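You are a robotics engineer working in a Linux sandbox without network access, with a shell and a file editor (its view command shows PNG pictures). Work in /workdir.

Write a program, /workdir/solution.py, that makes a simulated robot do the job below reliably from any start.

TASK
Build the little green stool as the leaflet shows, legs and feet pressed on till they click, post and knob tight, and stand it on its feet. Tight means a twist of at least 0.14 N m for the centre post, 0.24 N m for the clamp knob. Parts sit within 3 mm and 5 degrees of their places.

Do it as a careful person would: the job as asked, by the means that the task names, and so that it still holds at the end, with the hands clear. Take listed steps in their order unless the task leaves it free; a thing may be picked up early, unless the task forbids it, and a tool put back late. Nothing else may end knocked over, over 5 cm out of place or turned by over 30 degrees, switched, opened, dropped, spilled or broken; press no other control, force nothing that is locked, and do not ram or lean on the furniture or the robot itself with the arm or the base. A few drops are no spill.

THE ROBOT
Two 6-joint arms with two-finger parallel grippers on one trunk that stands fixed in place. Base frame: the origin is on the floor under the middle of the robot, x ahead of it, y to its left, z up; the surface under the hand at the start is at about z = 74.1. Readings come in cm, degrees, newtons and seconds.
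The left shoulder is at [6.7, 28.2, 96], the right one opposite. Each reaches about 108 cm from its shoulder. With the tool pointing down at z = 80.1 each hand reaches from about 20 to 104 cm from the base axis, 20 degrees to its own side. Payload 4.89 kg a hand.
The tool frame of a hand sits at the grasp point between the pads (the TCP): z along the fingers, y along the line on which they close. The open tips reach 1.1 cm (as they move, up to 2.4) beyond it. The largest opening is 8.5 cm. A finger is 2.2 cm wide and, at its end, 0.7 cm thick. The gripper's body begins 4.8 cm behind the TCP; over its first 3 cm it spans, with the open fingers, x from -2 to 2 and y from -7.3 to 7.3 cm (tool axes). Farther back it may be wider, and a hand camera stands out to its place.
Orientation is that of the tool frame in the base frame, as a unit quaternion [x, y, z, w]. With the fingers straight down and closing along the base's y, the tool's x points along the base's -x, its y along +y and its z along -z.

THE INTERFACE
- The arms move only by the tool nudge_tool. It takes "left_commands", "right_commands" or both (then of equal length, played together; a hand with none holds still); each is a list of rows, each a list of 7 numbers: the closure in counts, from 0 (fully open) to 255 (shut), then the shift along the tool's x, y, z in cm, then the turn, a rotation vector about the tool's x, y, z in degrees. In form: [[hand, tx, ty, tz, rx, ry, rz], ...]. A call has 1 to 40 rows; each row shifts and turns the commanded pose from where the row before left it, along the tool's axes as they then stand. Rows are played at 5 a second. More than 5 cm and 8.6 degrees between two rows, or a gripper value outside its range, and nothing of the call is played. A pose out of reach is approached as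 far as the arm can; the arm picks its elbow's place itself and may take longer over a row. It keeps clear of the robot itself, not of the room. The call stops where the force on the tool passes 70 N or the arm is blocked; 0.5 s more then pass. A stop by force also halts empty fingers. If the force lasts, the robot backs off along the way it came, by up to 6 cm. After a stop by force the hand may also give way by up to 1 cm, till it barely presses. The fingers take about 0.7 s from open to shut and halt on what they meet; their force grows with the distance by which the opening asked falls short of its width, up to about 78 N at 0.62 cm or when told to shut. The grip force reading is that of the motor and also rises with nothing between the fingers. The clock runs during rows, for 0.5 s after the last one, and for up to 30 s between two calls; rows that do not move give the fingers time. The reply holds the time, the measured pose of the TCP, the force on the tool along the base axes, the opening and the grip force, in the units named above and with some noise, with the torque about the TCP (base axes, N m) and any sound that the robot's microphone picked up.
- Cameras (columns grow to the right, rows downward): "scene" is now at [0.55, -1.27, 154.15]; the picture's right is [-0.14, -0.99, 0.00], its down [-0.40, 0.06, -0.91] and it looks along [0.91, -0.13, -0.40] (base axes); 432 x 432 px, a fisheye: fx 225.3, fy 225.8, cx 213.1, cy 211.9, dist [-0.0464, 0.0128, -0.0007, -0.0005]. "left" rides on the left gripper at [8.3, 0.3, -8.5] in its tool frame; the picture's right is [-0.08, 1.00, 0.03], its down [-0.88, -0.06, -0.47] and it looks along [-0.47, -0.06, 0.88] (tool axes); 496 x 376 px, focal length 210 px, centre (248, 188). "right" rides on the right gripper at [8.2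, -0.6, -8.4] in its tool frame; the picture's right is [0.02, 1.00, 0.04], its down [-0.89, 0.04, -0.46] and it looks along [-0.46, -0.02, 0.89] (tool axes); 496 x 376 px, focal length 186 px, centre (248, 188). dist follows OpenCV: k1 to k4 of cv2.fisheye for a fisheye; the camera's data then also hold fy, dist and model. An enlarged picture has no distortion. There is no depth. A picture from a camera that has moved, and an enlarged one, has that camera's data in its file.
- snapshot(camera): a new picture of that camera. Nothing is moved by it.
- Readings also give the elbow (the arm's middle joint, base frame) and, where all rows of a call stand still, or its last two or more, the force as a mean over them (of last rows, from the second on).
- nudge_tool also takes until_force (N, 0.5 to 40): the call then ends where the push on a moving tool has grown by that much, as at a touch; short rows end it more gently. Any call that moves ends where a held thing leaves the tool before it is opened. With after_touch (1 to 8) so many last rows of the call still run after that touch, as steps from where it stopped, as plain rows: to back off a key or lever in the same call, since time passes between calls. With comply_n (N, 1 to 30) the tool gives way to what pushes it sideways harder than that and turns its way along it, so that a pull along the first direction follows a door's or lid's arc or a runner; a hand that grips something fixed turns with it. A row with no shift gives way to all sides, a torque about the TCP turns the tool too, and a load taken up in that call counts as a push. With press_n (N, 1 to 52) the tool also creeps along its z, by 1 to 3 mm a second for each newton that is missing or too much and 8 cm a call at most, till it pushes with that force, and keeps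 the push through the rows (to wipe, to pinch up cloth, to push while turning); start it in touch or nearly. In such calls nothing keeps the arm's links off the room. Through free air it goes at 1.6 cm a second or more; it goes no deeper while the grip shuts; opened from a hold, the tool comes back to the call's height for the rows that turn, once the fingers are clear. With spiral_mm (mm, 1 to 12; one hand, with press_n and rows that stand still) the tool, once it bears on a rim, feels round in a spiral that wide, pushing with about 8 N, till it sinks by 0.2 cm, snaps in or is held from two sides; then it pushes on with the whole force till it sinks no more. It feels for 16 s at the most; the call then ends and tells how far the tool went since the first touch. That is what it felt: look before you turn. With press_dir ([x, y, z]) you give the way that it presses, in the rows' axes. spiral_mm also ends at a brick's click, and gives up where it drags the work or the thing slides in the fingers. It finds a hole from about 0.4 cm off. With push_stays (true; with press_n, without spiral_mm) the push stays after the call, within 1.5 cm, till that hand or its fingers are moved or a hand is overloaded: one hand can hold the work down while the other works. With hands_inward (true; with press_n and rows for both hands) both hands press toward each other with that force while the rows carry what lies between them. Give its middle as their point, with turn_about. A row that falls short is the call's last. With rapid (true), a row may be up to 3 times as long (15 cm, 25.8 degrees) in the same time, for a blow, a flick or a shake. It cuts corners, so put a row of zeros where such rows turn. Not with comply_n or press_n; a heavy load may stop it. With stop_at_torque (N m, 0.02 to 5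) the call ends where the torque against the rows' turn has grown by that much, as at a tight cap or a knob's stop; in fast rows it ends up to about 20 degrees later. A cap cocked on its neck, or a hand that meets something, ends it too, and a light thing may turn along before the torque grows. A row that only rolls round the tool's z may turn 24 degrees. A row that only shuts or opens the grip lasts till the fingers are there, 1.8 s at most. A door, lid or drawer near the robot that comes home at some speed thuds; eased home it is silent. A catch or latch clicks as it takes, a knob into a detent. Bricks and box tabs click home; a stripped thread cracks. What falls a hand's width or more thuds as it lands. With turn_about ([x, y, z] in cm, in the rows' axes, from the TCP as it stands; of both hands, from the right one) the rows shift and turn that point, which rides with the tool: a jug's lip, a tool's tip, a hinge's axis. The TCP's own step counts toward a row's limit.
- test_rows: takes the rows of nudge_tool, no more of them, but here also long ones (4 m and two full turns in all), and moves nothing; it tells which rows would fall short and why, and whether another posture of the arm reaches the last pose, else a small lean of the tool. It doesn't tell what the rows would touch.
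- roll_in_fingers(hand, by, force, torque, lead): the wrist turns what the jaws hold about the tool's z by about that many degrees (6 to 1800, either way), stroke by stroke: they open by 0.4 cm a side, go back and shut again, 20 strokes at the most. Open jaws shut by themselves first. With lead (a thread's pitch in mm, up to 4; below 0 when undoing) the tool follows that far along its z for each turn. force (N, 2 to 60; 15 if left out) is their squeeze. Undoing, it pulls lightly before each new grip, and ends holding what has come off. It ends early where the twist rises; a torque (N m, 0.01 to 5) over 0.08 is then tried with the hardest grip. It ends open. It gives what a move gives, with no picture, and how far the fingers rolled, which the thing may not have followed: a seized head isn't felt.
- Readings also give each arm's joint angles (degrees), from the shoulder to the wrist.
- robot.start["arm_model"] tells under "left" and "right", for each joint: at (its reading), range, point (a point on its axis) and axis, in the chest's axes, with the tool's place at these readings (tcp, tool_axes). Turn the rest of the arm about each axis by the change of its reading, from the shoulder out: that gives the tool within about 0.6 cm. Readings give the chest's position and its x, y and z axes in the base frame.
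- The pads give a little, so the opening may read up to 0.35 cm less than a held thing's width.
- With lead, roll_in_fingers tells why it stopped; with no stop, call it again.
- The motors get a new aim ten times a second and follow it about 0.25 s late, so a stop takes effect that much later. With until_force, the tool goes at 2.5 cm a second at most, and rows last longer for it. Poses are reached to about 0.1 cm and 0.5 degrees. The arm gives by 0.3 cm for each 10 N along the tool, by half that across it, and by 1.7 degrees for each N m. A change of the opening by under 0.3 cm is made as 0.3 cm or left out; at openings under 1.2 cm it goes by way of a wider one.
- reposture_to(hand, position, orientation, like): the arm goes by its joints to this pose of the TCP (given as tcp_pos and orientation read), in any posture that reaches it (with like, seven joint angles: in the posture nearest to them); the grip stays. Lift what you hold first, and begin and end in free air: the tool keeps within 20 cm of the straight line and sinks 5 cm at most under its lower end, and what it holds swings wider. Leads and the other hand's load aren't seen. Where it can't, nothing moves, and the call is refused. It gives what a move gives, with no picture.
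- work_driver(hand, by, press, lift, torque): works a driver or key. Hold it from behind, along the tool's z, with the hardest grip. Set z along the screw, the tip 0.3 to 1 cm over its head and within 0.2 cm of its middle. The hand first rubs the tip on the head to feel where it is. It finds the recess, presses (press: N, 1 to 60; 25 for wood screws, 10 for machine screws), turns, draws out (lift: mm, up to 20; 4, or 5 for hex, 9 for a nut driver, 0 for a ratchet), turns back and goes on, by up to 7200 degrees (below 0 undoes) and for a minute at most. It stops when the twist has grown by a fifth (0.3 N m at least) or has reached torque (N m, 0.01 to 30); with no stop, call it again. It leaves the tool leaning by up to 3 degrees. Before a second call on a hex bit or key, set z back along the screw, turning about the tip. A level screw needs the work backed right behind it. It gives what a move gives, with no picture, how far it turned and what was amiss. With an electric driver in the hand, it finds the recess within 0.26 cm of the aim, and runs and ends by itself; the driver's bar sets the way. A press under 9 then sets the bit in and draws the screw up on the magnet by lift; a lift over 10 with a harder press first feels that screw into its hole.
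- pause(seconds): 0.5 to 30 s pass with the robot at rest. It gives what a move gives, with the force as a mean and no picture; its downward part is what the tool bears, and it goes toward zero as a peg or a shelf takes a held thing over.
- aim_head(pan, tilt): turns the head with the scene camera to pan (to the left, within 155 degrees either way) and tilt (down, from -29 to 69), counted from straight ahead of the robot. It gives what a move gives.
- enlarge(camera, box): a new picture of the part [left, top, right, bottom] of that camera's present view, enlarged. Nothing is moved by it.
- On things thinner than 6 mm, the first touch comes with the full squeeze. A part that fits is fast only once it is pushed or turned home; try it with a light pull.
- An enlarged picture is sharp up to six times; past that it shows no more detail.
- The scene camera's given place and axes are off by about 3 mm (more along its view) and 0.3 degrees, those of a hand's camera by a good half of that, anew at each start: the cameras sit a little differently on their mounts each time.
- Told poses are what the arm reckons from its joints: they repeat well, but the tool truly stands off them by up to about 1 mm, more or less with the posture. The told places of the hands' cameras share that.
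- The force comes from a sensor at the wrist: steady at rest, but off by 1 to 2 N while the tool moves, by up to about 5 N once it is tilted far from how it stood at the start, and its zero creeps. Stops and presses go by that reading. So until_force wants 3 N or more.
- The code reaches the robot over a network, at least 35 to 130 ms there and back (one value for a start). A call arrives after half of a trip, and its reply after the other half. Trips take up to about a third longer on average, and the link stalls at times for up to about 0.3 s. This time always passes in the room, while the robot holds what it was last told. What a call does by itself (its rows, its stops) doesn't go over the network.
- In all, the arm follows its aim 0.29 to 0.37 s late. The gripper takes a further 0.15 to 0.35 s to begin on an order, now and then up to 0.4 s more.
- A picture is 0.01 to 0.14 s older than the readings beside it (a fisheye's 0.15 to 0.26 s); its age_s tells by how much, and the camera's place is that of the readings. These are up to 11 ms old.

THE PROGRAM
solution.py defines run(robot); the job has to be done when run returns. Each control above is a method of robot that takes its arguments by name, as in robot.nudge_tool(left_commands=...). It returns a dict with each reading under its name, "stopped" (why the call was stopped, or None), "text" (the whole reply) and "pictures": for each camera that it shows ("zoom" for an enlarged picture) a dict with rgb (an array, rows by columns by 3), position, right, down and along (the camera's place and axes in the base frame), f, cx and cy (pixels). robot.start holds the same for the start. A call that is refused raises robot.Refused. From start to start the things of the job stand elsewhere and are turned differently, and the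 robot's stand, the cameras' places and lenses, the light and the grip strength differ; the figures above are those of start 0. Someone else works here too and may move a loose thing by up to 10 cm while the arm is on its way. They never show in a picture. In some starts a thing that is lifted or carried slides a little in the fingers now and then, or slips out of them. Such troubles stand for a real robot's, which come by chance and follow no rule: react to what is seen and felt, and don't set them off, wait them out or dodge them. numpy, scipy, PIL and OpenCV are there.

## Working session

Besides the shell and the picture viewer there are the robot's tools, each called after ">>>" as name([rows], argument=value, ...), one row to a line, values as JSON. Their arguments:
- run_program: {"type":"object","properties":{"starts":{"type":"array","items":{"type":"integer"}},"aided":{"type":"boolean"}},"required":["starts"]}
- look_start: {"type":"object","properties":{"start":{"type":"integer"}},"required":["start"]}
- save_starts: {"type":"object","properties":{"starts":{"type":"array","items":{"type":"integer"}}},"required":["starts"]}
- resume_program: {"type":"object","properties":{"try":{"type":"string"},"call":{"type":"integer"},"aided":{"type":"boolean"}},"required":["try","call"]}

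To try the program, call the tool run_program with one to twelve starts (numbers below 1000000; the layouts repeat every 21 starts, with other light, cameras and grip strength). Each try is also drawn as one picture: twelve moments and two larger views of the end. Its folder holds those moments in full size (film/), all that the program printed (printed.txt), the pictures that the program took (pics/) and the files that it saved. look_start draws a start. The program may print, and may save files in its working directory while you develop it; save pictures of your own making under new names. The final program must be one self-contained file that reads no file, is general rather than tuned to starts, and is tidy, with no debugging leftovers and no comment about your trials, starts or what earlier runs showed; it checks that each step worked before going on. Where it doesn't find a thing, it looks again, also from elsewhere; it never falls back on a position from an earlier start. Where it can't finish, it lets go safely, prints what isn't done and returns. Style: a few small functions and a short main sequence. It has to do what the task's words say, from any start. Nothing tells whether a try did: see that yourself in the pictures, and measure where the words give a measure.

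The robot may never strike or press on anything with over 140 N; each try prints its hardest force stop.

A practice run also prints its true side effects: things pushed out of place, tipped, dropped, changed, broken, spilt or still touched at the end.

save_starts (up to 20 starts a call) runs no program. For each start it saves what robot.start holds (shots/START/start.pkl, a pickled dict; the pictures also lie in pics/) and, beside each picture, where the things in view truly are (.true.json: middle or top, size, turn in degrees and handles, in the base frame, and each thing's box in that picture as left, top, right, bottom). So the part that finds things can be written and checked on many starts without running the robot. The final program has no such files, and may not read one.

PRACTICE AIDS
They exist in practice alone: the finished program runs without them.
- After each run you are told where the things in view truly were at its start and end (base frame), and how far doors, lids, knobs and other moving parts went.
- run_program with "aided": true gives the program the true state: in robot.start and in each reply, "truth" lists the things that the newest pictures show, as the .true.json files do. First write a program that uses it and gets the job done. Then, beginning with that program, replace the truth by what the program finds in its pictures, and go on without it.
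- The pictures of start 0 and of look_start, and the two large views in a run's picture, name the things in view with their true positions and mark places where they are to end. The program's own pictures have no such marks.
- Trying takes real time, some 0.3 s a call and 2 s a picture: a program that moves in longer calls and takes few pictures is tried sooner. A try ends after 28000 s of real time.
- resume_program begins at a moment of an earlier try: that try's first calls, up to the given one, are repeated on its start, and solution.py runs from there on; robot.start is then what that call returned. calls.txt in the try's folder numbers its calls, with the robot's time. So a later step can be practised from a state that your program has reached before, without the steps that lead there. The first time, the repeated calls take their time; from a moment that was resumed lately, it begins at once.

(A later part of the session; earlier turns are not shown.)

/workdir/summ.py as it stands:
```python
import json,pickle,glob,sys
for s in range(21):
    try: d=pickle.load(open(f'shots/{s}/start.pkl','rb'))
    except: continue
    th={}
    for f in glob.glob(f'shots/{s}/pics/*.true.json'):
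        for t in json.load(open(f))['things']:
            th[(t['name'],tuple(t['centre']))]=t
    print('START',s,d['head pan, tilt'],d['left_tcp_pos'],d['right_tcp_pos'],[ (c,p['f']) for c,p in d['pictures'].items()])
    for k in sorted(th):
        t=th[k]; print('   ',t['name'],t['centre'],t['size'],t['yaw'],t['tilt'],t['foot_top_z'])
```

```bash
cd /workdir; ls -R runs/003_start0; python3 summ.py > summ.txt; tail -n +131 summ.txt | cut -c1-100
cat > mont.py <<'E'
import sys,cv2,numpy as np
# usage: mont.py out cols scale files...
out,cols,sc=sys.argv[1],int(sys.argv[2]),float(sys.argv[3])
ims=[cv2.imread(f) for f in sys.argv[4:]]
ims=[cv2.resize(i,None,fx=sc,fy=sc,interpolation=cv2.INTER_CUBIC if sc>1 else cv2.INTER_AREA) for i in ims]
for i,f in zip(ims,sys.argv[4:]):
    cv2.putText(i,f[-28:],(3,12),cv2.FONT_HERSHEY_SIMPLEX,0.4,(0,255,255),1)
h=max(i.shape[0] for i in ims);w=max(i.shape[1] for i in ims)
rows=(len(ims)+cols-1)//cols
M=np.zeros((rows*h,cols*w,3),np.uint8)
for k,i in enumerate(ims):
    r,c=divmod(k,cols);M[r*h:r*h+i.shape[0],c*w:c*w+i.shape[1]]=i
cv2.imwrite(out,M)
E
python3 mont.py /tmp/m.png 3 1.2 runs/003_start0/pics/*zoom*.png
```

```text
runs/003_start0:
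calls.txt
film
film.png
pics
printed.txt
solution.py

runs/003_start0/film:
00_0s.png
01_0s.png
02_0s.png
03_1s.png
04_1s.png
05_1s.png
06_1s.png
07_1s.png
08_1s.png
09_2s.png
10_2s.png
11_2s.png

runs/003_start0/pics:
000_left.json
000_left.png
000_right.json
000_right.png
000_scene.json
000_scene.png
002_scene.json
002_scene.png
003_zoom.json
003_zoom.png
004_zoom.json
004_zoom.png
005_zoom.json
005_zoom.png
006_zoom.json
006_zoom.png
007_zoom.json
007_zoom.png
008_zoom.json
008_zoom.png
009_zoom.json
009_zoom.png
START 9 [-29.7, 38.4] [55.96, 4.36, 107.58] [61.91, -51.79, 108.73] [('scene', 221.4), ('right', 189
    centre post [66.3, 17.1, 76.5] [2.6, 2.6, 8.9] 40.0 90 [75.0, 78.0]
    clamp knob [65.1, -45.0, 76.1] [3.4, 3.4, 1.8] -144.0 0 [75.2, 77.1]
    cross brace [83.4, -60.8, 76.3] [21.0, 16.0, 1.1] -93.0 2 [75.2, 77.4]
    rubber foot [57.8, -52.7, 76.0] [3.4, 3.4, 2.2] 41.0 18 [74.2, 77.7]
    rubber foot [60.1, -57.9, 76.3] [3.4, 3.4, 2.2] -43.0 0 [75.2, 77.4]
    rubber foot [70.0, 7.3, 76.3] [3.4, 3.4, 2.2] -24.0 0 [75.2, 77.4]
    rubber foot [71.4, -39.1, 76.3] [3.4, 3.4, 2.2] 93.0 0 [75.2, 77.4]
    stool brace insert [74.7, -51.8, 75.1] [26.6, 28.6, 1.4] -109.0 0 [74.4, 75.8]
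    stool leg [69.5, -3.3, 76.7] [3.1, 3.1, 14.4] 167.0 90 [74.9, 78.5]
    stool leg [90.9, 0.0, 76.7] [3.1, 3.1, 14.4] 130.0 90 [75.0, 78.4]
    stool leg [93.5, 10.2, 81.6] [3.1, 3.1, 14.4] -3.0 0 [74.4, 88.8]
    stool leg [93.6, 17.6, 76.0] [3.1, 3.1, 14.4] -57.0 90 [74.4, 77.5]
    stool leg insert [76.9, 8.1, 76.0] [21.1, 26.8, 3.1] -88.0 0 [74.4, 77.5]
    stool seat [81.9, -23.1, 76.2] [23.0, 18.0, 3.6] -168.0 0 [74.4, 78.1]
START 10 [-6.6, 45.7] [55.52, 7.97, 107.0] [64.42, -46.54, 103.47] [('scene', 213.8), ('right', 172.
    centre post [73.7, 4.8, 76.8] [2.5, 2.5, 8.6] -39.0 90 [75.6, 78.1]
    clamp knob [64.2, -2.0, 75.7] [3.3, 3.3, 1.8] 28.0 0 [74.8, 76.6]
    cross brace [78.5, -57.7, 76.8] [20.3, 15.5, 1.1] -121.0 0 [76.3, 77.4]
    rubber foot [58.5, -61.9, 76.7] [3.2, 3.2, 2.1] -55.0 0 [75.7, 77.8]
    rubber foot [59.2, -52.4, 76.7] [3.2, 3.2, 2.1] 27.0 0 [75.7, 77.8]
    rubber foot [61.6, -41.1, 76.7] [3.2, 3.2, 2.1] -45.0 0 [75.7, 77.8]
    rubber foot [66.8, -43.5, 76.7] [3.2, 3.2, 2.1] 92.0 0 [75.7, 77.8]
    stool brace insert [70.9, -55.1, 75.6] [25.5, 26.6, 1.4] -107.0 0 [74.8, 76.3]
    stool leg [74.0, 14.6, 82.6] [3.0, 3.0, 13.9] -177.0 0 [75.6, 89.5]
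    stool leg [88.5, 28.1, 76.3] [3.0, 3.0, 13.9] 88.0 90 [74.3, 78.4]
    stool leg [94.2, -8.2, 76.3] [3.0, 3.0, 13.9] -78.0 90 [74.8, 77.9]
    stool leg [99.7, 8.1, 76.3] [3.0, 3.0, 13.9] 24.0 90 [74.6, 78.1]
    stool leg insert [80.7, 6.9, 76.3] [20.4, 26.0, 3.0] -88.0 0 [74.8, 77.8]
    stool seat [79.6, -22.9, 76.6] [22.3, 17.5, 3.5] -164.0 0 [74.8, 78.4]
START 11 [1.4, 42.2] [52.96, 18.41, 99.9] [71.56, -28.16, 100.79] [('scene', 226.6), ('right', 198.5
    centre post [69.5, 28.7, 76.6] [2.7, 2.7, 9.2] 121.0 90 [75.2, 77.9]
    clamp knob [67.8, 37.4, 76.2] [3.6, 3.6, 1.9] -25.0 0 [75.2, 77.1]
    cross brace [88.2, -38.2, 76.4] [21.7, 16.6, 1.2] 160.0 6 [74.3, 78.4]
    rubber foot [65.7, -24.1, 76.3] [3.5, 3.5, 2.3] 77.0 0 [75.2, 77.5]
    rubber foot [68.0, -35.7, 76.3] [3.5, 3.5, 2.3] -119.0 0 [75.2, 77.5]
    rubber foot [68.9, -42.7, 76.3] [3.5, 3.5, 2.3] -175.0 0 [75.2, 77.5]
    rubber foot [72.0, -24.9, 76.3] [3.5, 3.5, 2.3] 125.0 0 [75.2, 77.5]
    stool brace insert [78.4, -30.2, 75.1] [24.8, 28.6, 1.3] -78.0 0 [74.4, 75.8]
    stool leg [69.8, 22.3, 76.8] [3.2, 3.2, 14.9] -10.0 90 [75.2, 78.4]
    stool leg [70.4, 12.5, 76.0] [3.2, 3.2, 14.9] -89.0 90 [74.1, 77.9]
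    stool leg [101.2, 32.1, 76.0] [3.2, 3.2, 14.9] -177.0 90 [74.2, 77.9]
    stool leg [104.7, 22.6, 76.0] [3.2, 3.2, 14.9] -30.0 90 [73.8, 78.2]
    stool leg insert [79.6, 29.2, 76.0] [21.8, 27.8, 3.2] -85.0 0 [74.4, 77.6]
    stool seat [81.4, -0.5, 76.3] [23.8, 18.7, 3.8] -80.0 0 [74.4, 78.2]
START 12 [14.5, 20.6] [64.73, 26.77, 101.92] [60.86, -28.62, 101.6] [('scene', 220.8), ('right', 187
    centre post [87.6, 47.9, 75.0] [2.5, 2.5, 8.6] 45.0 90 [73.4, 76.5]
    clamp knob [84.1, 14.1, 74.6] [3.3, 3.3, 1.8] -98.0 0 [73.7, 75.5]
    cross brace [88.2, -34.6, 75.7] [20.2, 15.4, 1.1] 139.0 0 [75.1, 76.2]
    rubber foot [64.6, -25.4, 75.6] [3.2, 3.2, 2.1] 85.0 0 [74.5, 76.6]
    rubber foot [68.9, -42.0, 75.6] [3.2, 3.2, 2.1] 82.0 0 [74.5, 76.6]
    rubber foot [68.9, -37.4, 75.6] [3.2, 3.2, 2.1] -169.0 0 [74.5, 76.6]
    rubber foot [74.6, -27.0, 75.6] [3.2, 3.2, 2.1] 69.0 0 [74.5, 76.6]
    stool brace insert [79.0, -31.7, 74.4] [26.6, 28.1, 1.4] -84.0 0 [73.7, 75.1]
    stool leg [74.7, 35.6, 75.9] [3.0, 3.0, 13.9] 3.0 90 [74.1, 77.7]
    stool leg [74.9, 23.3, 75.9] [3.0, 3.0, 13.9] 149.0 90 [74.2, 77.6]
    stool leg [101.3, 17.7, 80.6] [3.0, 3.0, 13.9] -154.0 0 [73.7, 87.6]
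    stool leg [103.9, 21.2, 75.2] [3.0, 3.0, 13.9] -79.0 90 [73.3, 77.0]
    stool leg insert [84.0, 27.5, 75.2] [20.3, 25.9, 3.0] -106.0 0 [73.7, 76.7]
    stool seat [87.6, -3.9, 75.5] [22.2, 17.4, 3.5] -4.0 0 [73.7, 77.2]
START 13 [-1.8, 54.0] [72.02, 31.52, 97.89] [58.05, -19.45, 100.57] [('scene', 206.2), ('right', 180
    centre post [64.5, 30.5, 75.4] [2.6, 2.6, 9.0] -19.0 90 [73.8, 77.0]
    clamp knob [69.4, 21.3, 75.0] [3.5, 3.5, 1.8] 135.0 0 [74.0, 75.9]
    cross brace [94.7, -43.3, 75.2] [21.3, 16.2, 1.2] 121.0 6 [73.2, 77.1]
    rubber foot [69.1, -26.4, 75.2] [3.4, 3.4, 2.2] 145.0 0 [74.1, 76.3]
    rubber foot [71.9, -36.3, 75.2] [3.4, 3.4, 2.2] -171.0 0 [74.1, 76.3]
    rubber foot [77.4, -41.9, 75.2] [3.4, 3.4, 2.2] 120.0 0 [74.1, 76.3]
    rubber foot [80.1, -29.5, 75.2] [3.4, 3.4, 2.2] -5.0 0 [74.1, 76.3]
    stool brace insert [85.6, -33.9, 74.0] [26.6, 28.6, 1.4] -74.0 0 [73.3, 74.7]
    stool leg [68.9, 38.2, 75.2] [3.1, 3.1, 14.6] 36.0 87 [72.7, 77.6]
    stool leg [85.9, 13.0, 74.8] [3.1, 3.1, 14.6] -89.0 90 [73.0, 76.7]
    stool leg [85.9, 22.1, 81.3] [3.1, 3.1, 14.6] -61.0 0 [74.0, 88.6]
    stool leg [96.6, 24.7, 74.8] [3.1, 3.1, 14.6] 100.0 90 [73.3, 76.4]
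    stool leg insert [76.9, 26.5, 74.8] [21.4, 27.2, 3.1] -87.0 0 [73.3, 76.4]
    stool seat [87.5, -1.7, 75.1] [23.3, 18.3, 3.7] -80.0 0 [73.3, 77.0]
START 14 [8.2, 44.6] [48.17, 35.9, 100.55] [53.87, -15.56, 107.03] [('scene', 218.0), ('right', 201.
    centre post [64.1, 44.4, 76.4] [2.5, 2.5, 8.6] 180.0 90 [74.9, 77.9]
    clamp knob [74.5, -8.7, 76.1] [3.3, 3.3, 1.8] 56.0 0 [75.2, 77.0]
    cross brace [86.7, -23.4, 76.2] [20.3, 15.5, 1.1] 94.0 2 [75.2, 77.3]
    rubber foot [67.3, 30.3, 76.2] [3.3, 3.3, 2.1] 93.0 0 [75.2, 77.3]
    rubber foot [72.9, -14.4, 76.3] [3.3, 3.3, 2.1] -162.0 0 [75.2, 77.4]
    rubber foot [73.8, -20.7, 76.3] [3.3, 3.3, 2.1] -113.0 0 [75.2, 77.4]
    rubber foot [74.3, -28.5, 76.3] [3.3, 3.3, 2.1] 5.0 0 [75.2, 77.4]
    stool brace insert [83.4, -19.1, 75.1] [26.0, 26.2, 1.4] -94.0 0 [74.4, 75.9]
    stool leg [75.0, 28.1, 76.2] [3.0, 3.0, 13.9] -144.0 87 [74.1, 78.3]
    stool leg [83.0, 51.4, 82.1] [3.0, 3.0, 13.9] -48.0 0 [75.2, 89.1]
    stool leg [91.7, 54.2, 75.9] [3.0, 3.0, 13.9] 117.0 90 [74.4, 77.4]
    stool leg [97.9, 42.0, 75.9] [3.0, 3.0, 13.9] -43.0 90 [74.4, 77.4]
    stool leg insert [77.7, 40.5, 75.9] [20.4, 26.0, 3.0] -81.0 0 [74.4, 77.4]
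    stool seat [87.5, 9.3, 76.2] [22.3, 17.5, 3.5] -126.0 0 [74.4, 77.9]
START 15 [5.9, 45.7] [70.4, 22.72, 97.99] [62.56, -44.23, 106.1] [('scene', 210.8), ('right', 204.4)
    centre post [81.0, -5.9, 75.0] [2.6, 2.6, 8.8] -84.0 90 [73.4, 76.7]
    clamp knob [74.0, -53.2, 75.4] [3.4, 3.4, 1.8] -149.0 0 [74.5, 76.3]
    cross brace [89.8, -39.9, 75.6] [20.8, 15.9, 1.1] -122.0 3 [74.5, 76.8]
    rubber foot [68.0, -43.8, 75.6] [3.3, 3.3, 2.2] 0.0 0 [74.5, 76.7]
    rubber foot [71.8, -42.2, 75.6] [3.3, 3.3, 2.2] -103.0 0 [74.5, 76.7]
    rubber foot [72.2, -57.7, 75.6] [3.3, 3.3, 2.2] -106.0 0 [74.5, 76.7]
    rubber foot [73.9, 12.3, 75.6] [3.3, 3.3, 2.2] -16.0 0 [74.5, 76.7]
    stool brace insert [81.1, -46.5, 74.4] [26.6, 26.8, 1.4] -86.0 0 [73.7, 75.1]
    stool leg [70.0, 19.6, 76.0] [3.0, 3.0, 14.2] -74.0 90 [74.2, 77.8]
    stool leg [92.2, 33.0, 75.3] [3.0, 3.0, 14.2] -103.0 90 [73.4, 77.1]
    stool leg [98.0, 7.1, 75.3] [3.0, 3.0, 14.2] -119.0 90 [73.7, 76.8]
    stool leg [99.7, 16.5, 80.9] [3.0, 3.0, 14.2] 103.0 0 [73.7, 88.0]
    stool leg insert [80.5, 13.2, 75.3] [20.9, 26.6, 3.0] -85.0 0 [73.7, 76.8]
    stool seat [85.7, -16.5, 75.5] [22.8, 17.8, 3.6] -165.0 0 [73.7, 77.3]
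START 16 [2.1, 47.1] [60.03, 17.86, 98.31] [53.07, -18.08, 108.26] [('scene', 214.7), ('right', 182.
    centre post [77.6, 20.0, 75.3] [2.5, 2.5, 8.7] 48.0 90 [74.1, 76.6]
    clamp knob [68.2, 23.8, 74.2] [3.4, 3.4, 1.8] -22.0 0 [73.3, 75.1]
    cross brace [84.2, -43.9, 75.2] [20.5, 15.7, 1.1] 172.0 3 [74.1, 76.2]
    rubber foot [66.7, -39.7, 75.2] [3.3, 3.3, 2.2] -133.0 0 [74.2, 76.3]
    rubber foot [67.3, -29.2, 75.2] [3.3, 3.3, 2.2] 12.0 0 [74.2, 76.3]
    rubber foot [67.7, -47.1, 75.2] [3.3, 3.3, 2.2] 93.0 0 [74.2, 76.3]
    rubber foot [69.4, -36.0, 75.2] [3.3, 3.3, 2.2] 65.0 0 [74.2, 76.3]
    stool leg [74.4, 22.7, 75.6] [3.0, 3.0, 14.1] 54.0 90 [74.1, 77.1]
    stool leg [76.3, 31.0, 75.6] [3.0, 3.0, 14.1] 24.0 90 [74.1, 77.1]
    stool leg [100.4, 34.9, 74.8] [3.0, 3.0, 14.1] -4.0 90 [73.3, 76.3]
    stool leg [101.3, 24.0, 74.8] [3.0, 3.0, 14.1] -96.0 90 [73.3, 76.3]
    stool leg insert [83.0, 22.5, 74.8] [20.6, 26.3, 3.0] -95.0 0 [73.3, 76.3]
    stool seat [83.5, -4.9, 75.1] [22.5, 17.6, 3.6] 86.0 0 [73.3, 76.9]
START 17 [-4.6, 51.4] [55.6, 7.08, 108.09] [50.68, -34.3, 108.63] [('scene', 208.2), ('right', 203.5
    centre post [72.4, 18.6, 76.9] [2.6, 2.6, 9.0] 103.0 90 [75.3, 78.4]
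    clamp knob [76.1, 7.1, 76.5] [3.5, 3.5, 1.8] -60.0 0 [75.6, 77.4]
    cross brace [88.7, -65.0, 76.7] [21.3, 16.2, 1.2] -155.0 0 [76.1, 77.3]
    rubber foot [67.8, -59.2, 76.7] [3.4, 3.4, 2.2] -88.0 0 [75.5, 77.8]
    rubber foot [69.3, -42.6, 75.9] [3.4, 3.4, 2.2] -106.0 0 [74.8, 77.0]
    rubber foot [74.0, -53.5, 76.7] [3.4, 3.4, 2.2] 127.0 0 [75.5, 77.8]
    rubber foot [77.0, -49.0, 76.7] [3.4, 3.4, 2.2] 171.0 0 [75.5, 77.8]
    stool leg [75.3, -4.2, 76.9] [3.1, 3.1, 14.6] -57.0 98 [74.0, 79.9]
    stool leg [80.4, 13.5, 77.1] [3.1, 3.1, 14.6] -9.0 90 [75.3, 78.9]
    stool leg [101.5, 16.2, 76.3] [3.1, 3.1, 14.6] 56.0 90 [74.2, 78.5]
    stool leg [104.0, 5.4, 76.3] [3.1, 3.1, 14.6] 21.0 90 [74.2, 78.5]
    stool leg insert [83.5, 6.1, 76.3] [21.4, 27.2, 3.1] -101.0 0 [74.8, 77.9]
    stool seat [81.4, -22.6, 76.6] [23.3, 18.3, 3.7] 6.0 0 [74.8, 78.5]
START 18 [5.5, 45.4] [53.73, 15.92, 108.58] [54.33, -27.97, 106.65] [('scene', 213.3), ('right', 169
    centre post [79.6, 33.6, 76.0] [2.7, 2.7, 9.1] 156.0 90 [74.7, 77.4]
    clamp knob [73.0, 14.3, 76.4] [3.5, 3.5, 1.9] -94.0 0 [75.5, 77.4]
    cross brace [88.2, -39.7, 76.3] [21.5, 16.4, 1.2] -166.0 3 [75.2, 77.5]
    rubber foot [65.5, -38.9, 76.6] [3.4, 3.4, 2.3] 149.0 0 [75.5, 77.8]
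    rubber foot [66.7, -47.8, 76.6] [3.4, 3.4, 2.3] 147.0 0 [75.5, 77.8]
    rubber foot [68.0, -26.8, 76.6] [3.4, 3.4, 2.3] -160.0 0 [75.5, 77.8]
    rubber foot [70.6, -33.9, 76.6] [3.4, 3.4, 2.3] 94.0 0 [75.5, 77.8]
    stool brace insert [77.7, -38.4, 75.4] [26.6, 28.3, 1.4] -95.0 0 [74.7, 76.1]
    stool leg [74.0, 23.9, 77.1] [3.1, 3.1, 14.7] 152.0 90 [75.5, 78.6]
    stool leg [93.2, 37.1, 76.3] [3.1, 3.1, 14.7] -96.0 90 [74.1, 78.4]
    stool leg [102.6, 30.9, 76.3] [3.1, 3.1, 14.7] -100.0 90 [74.7, 77.8]
    stool leg [105.4, 16.7, 76.3] [3.1, 3.1, 14.7] 55.0 90 [74.7, 77.8]
    stool seat [88.4, -10.0, 76.6] [23.6, 18.5, 3.7] -180.0 0 [74.7, 78.4]
START 19 [-2.0, 52.5] [54.96, 26.77, 100.58] [53.55, -16.6, 106.76] [('scene', 222.2), ('right', 175
    centre post [75.4, 22.9, 76.1] [2.7, 2.7, 9.2] -52.0 90 [74.8, 77.5]
    clamp knob [89.1, 14.6, 75.7] [3.6, 3.6, 1.9] 178.0 0 [74.8, 76.7]
    cross brace [87.0, -34.5, 75.8] [21.6, 16.5, 1.2] -20.0 2 [74.8, 76.8]
    rubber foot [67.1, -41.1, 75.9] [3.5, 3.5, 2.3] 74.0 0 [74.8, 77.1]
    rubber foot [70.2, -34.9, 75.9] [3.5, 3.5, 2.3] 66.0 0 [74.8, 77.1]
    rubber foot [72.0, -30.1, 75.9] [3.5, 3.5, 2.3] 117.0 0 [74.8, 77.1]
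    rubber foot [73.3, -24.9, 75.9] [3.5, 3.5, 2.3] 84.0 0 [74.8, 77.1]
    stool leg [84.0, 35.8, 76.4] [3.2, 3.2, 14.8] -177.0 90 [74.8, 78.0]
    stool leg [85.9, 30.2, 82.2] [3.2, 3.2, 14.8] 153.0 0 [74.8, 89.6]
    stool leg [102.7, 32.6, 81.4] [3.2, 3.2, 14.8] -146.0 0 [74.0, 88.8]
    stool leg [105.8, 25.2, 75.6] [3.2, 3.2, 14.8] -106.0 90 [74.0, 77.2]
    stool leg insert [85.5, 25.3, 75.6] [21.7, 27.6, 3.2] -89.0 0 [74.0, 77.2]
    stool seat [87.8, -5.3, 75.9] [23.7, 18.5, 3.7] -109.0 0 [74.0, 77.8]
START 20 [4.1, 44.9] [50.72, 23.87, 108.74] [53.61, -16.41, 104.7] [('scene', 201.3), ('right', 209.
    centre post [65.1, 30.3, 75.9] [2.6, 2.6, 9.0] 57.0 88 [74.5, 77.4]
    clamp knob [67.0, -26.4, 75.5] [3.5, 3.5, 1.8] -11.0 0 [74.5, 76.4]
    cross brace [92.2, -37.6, 75.4] [21.1, 16.1, 1.2] -98.0 7 [73.7, 77.2]
    rubber foot [62.1, 16.4, 75.6] [3.4, 3.4, 2.2] -161.0 0 [74.5, 76.7]
    rubber foot [66.9, -42.1, 75.6] [3.4, 3.4, 2.2] 173.0 0 [74.5, 76.8]
    rubber foot [71.2, -37.8, 75.6] [3.4, 3.4, 2.2] 102.0 0 [74.5, 76.8]
    rubber foot [73.4, -45.8, 75.6] [3.4, 3.4, 2.2] -26.0 0 [74.5, 76.8]
    stool brace insert [79.0, -36.0, 74.4] [25.1, 27.6, 1.4] -79.0 0 [73.7, 75.2]
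    stool leg [63.5, 36.3, 75.3] [3.1, 3.1, 14.5] -156.0 90 [73.7, 76.8]
    stool leg [66.4, 24.6, 81.7] [3.1, 3.1, 14.5] -148.0 0 [74.5, 89.0]
    stool leg [92.2, 22.2, 75.3] [3.1, 3.1, 14.5] -123.0 90 [73.7, 76.8]
    stool leg [92.6, 35.2, 75.3] [3.1, 3.1, 14.5] -92.0 90 [73.7, 76.8]
    stool leg insert [73.2, 25.7, 75.3] [21.2, 27.0, 3.1] -74.0 0 [73.7, 76.8]
    stool seat [84.0, 0.8, 75.6] [23.2, 18.2, 3.7] 13.0 0 [73.7, 77.4]
```

View /tmp/m.png

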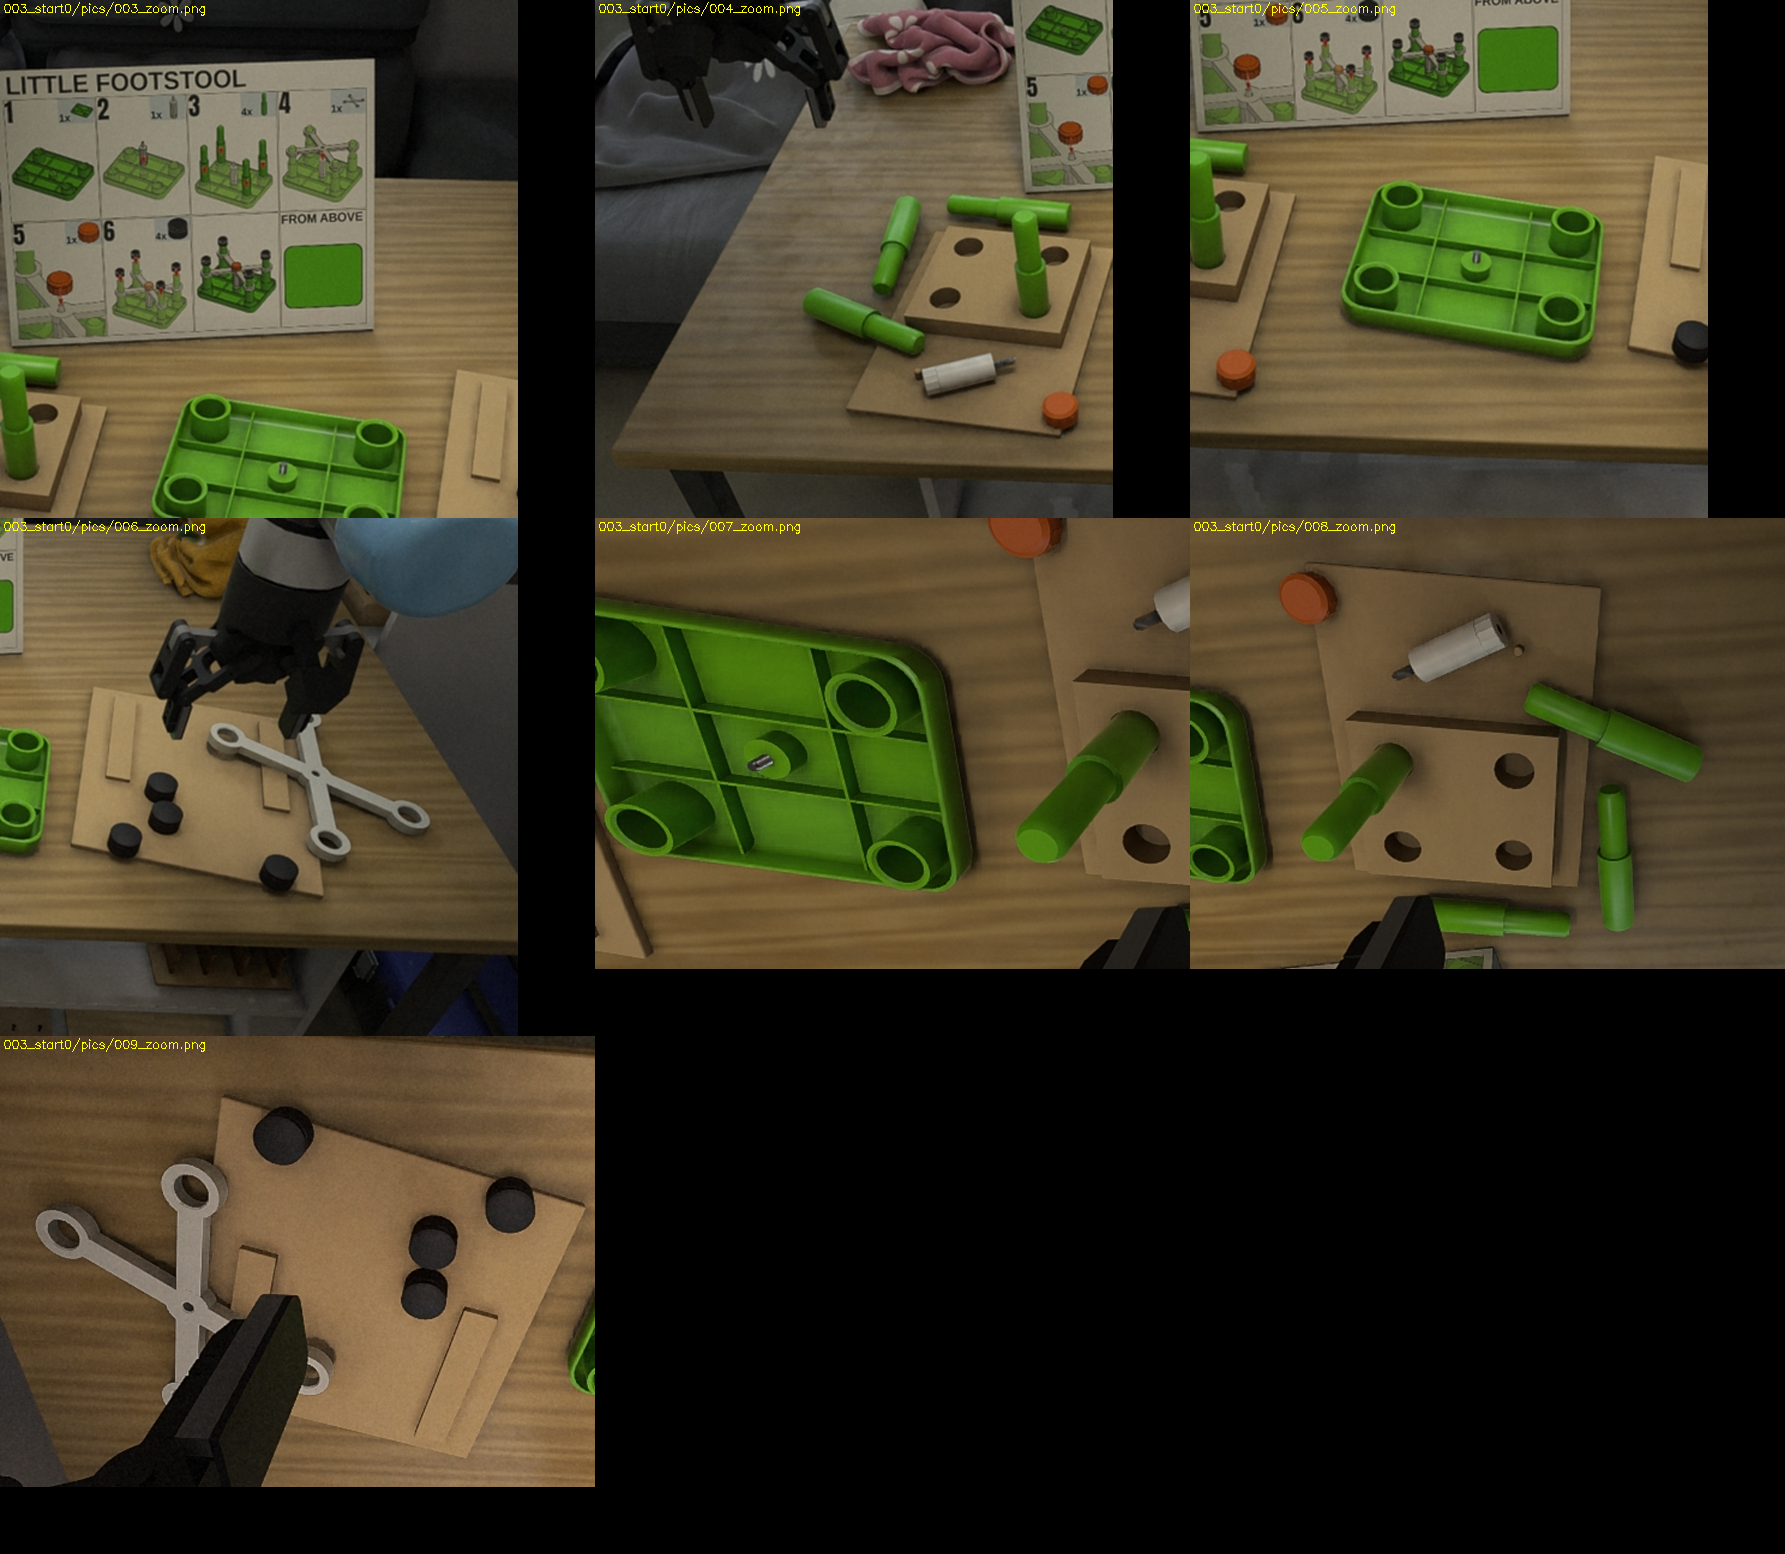

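```bash
cd /workdir; cat > solution.py <<'E'
import numpy as np, json
def run(robot):
    s=robot.start
    L=np.array(s['left_tcp_pos']);R=np.array(s['right_tcp_pos'])
    dl=(np.array([45,62,108])-L)/10; dr=(np.array([45,-68,108])-R)/10
    r=robot.nudge_tool(left_commands=[[0,-dl[0],dl[1],-dl[2],0,0,0]]*10,right_commands=[[0,-dr[0],dr[1],-dr[2],0,0,0]]*10)
    print(r['text'], r['pictures'].keys())
    r=robot.aim_head(pan=0,tilt=42)
    print(r['pictures'].keys())
    p=r['pictures']['scene']
    seat=[t for t in (r['truth']['things'] if isinstance(r['truth'],dict) else r['truth']) if t['name']=='stool seat'][0]
    u=p['cx']-seat['centre'][1]/125*p['f']
    robot.enlarge(camera='scene',box=[int(u-45),125,int(u+45),215])
    robot.enlarge(camera='scene',box=[90,90,340,340])
E
```

```text
(no output)
```

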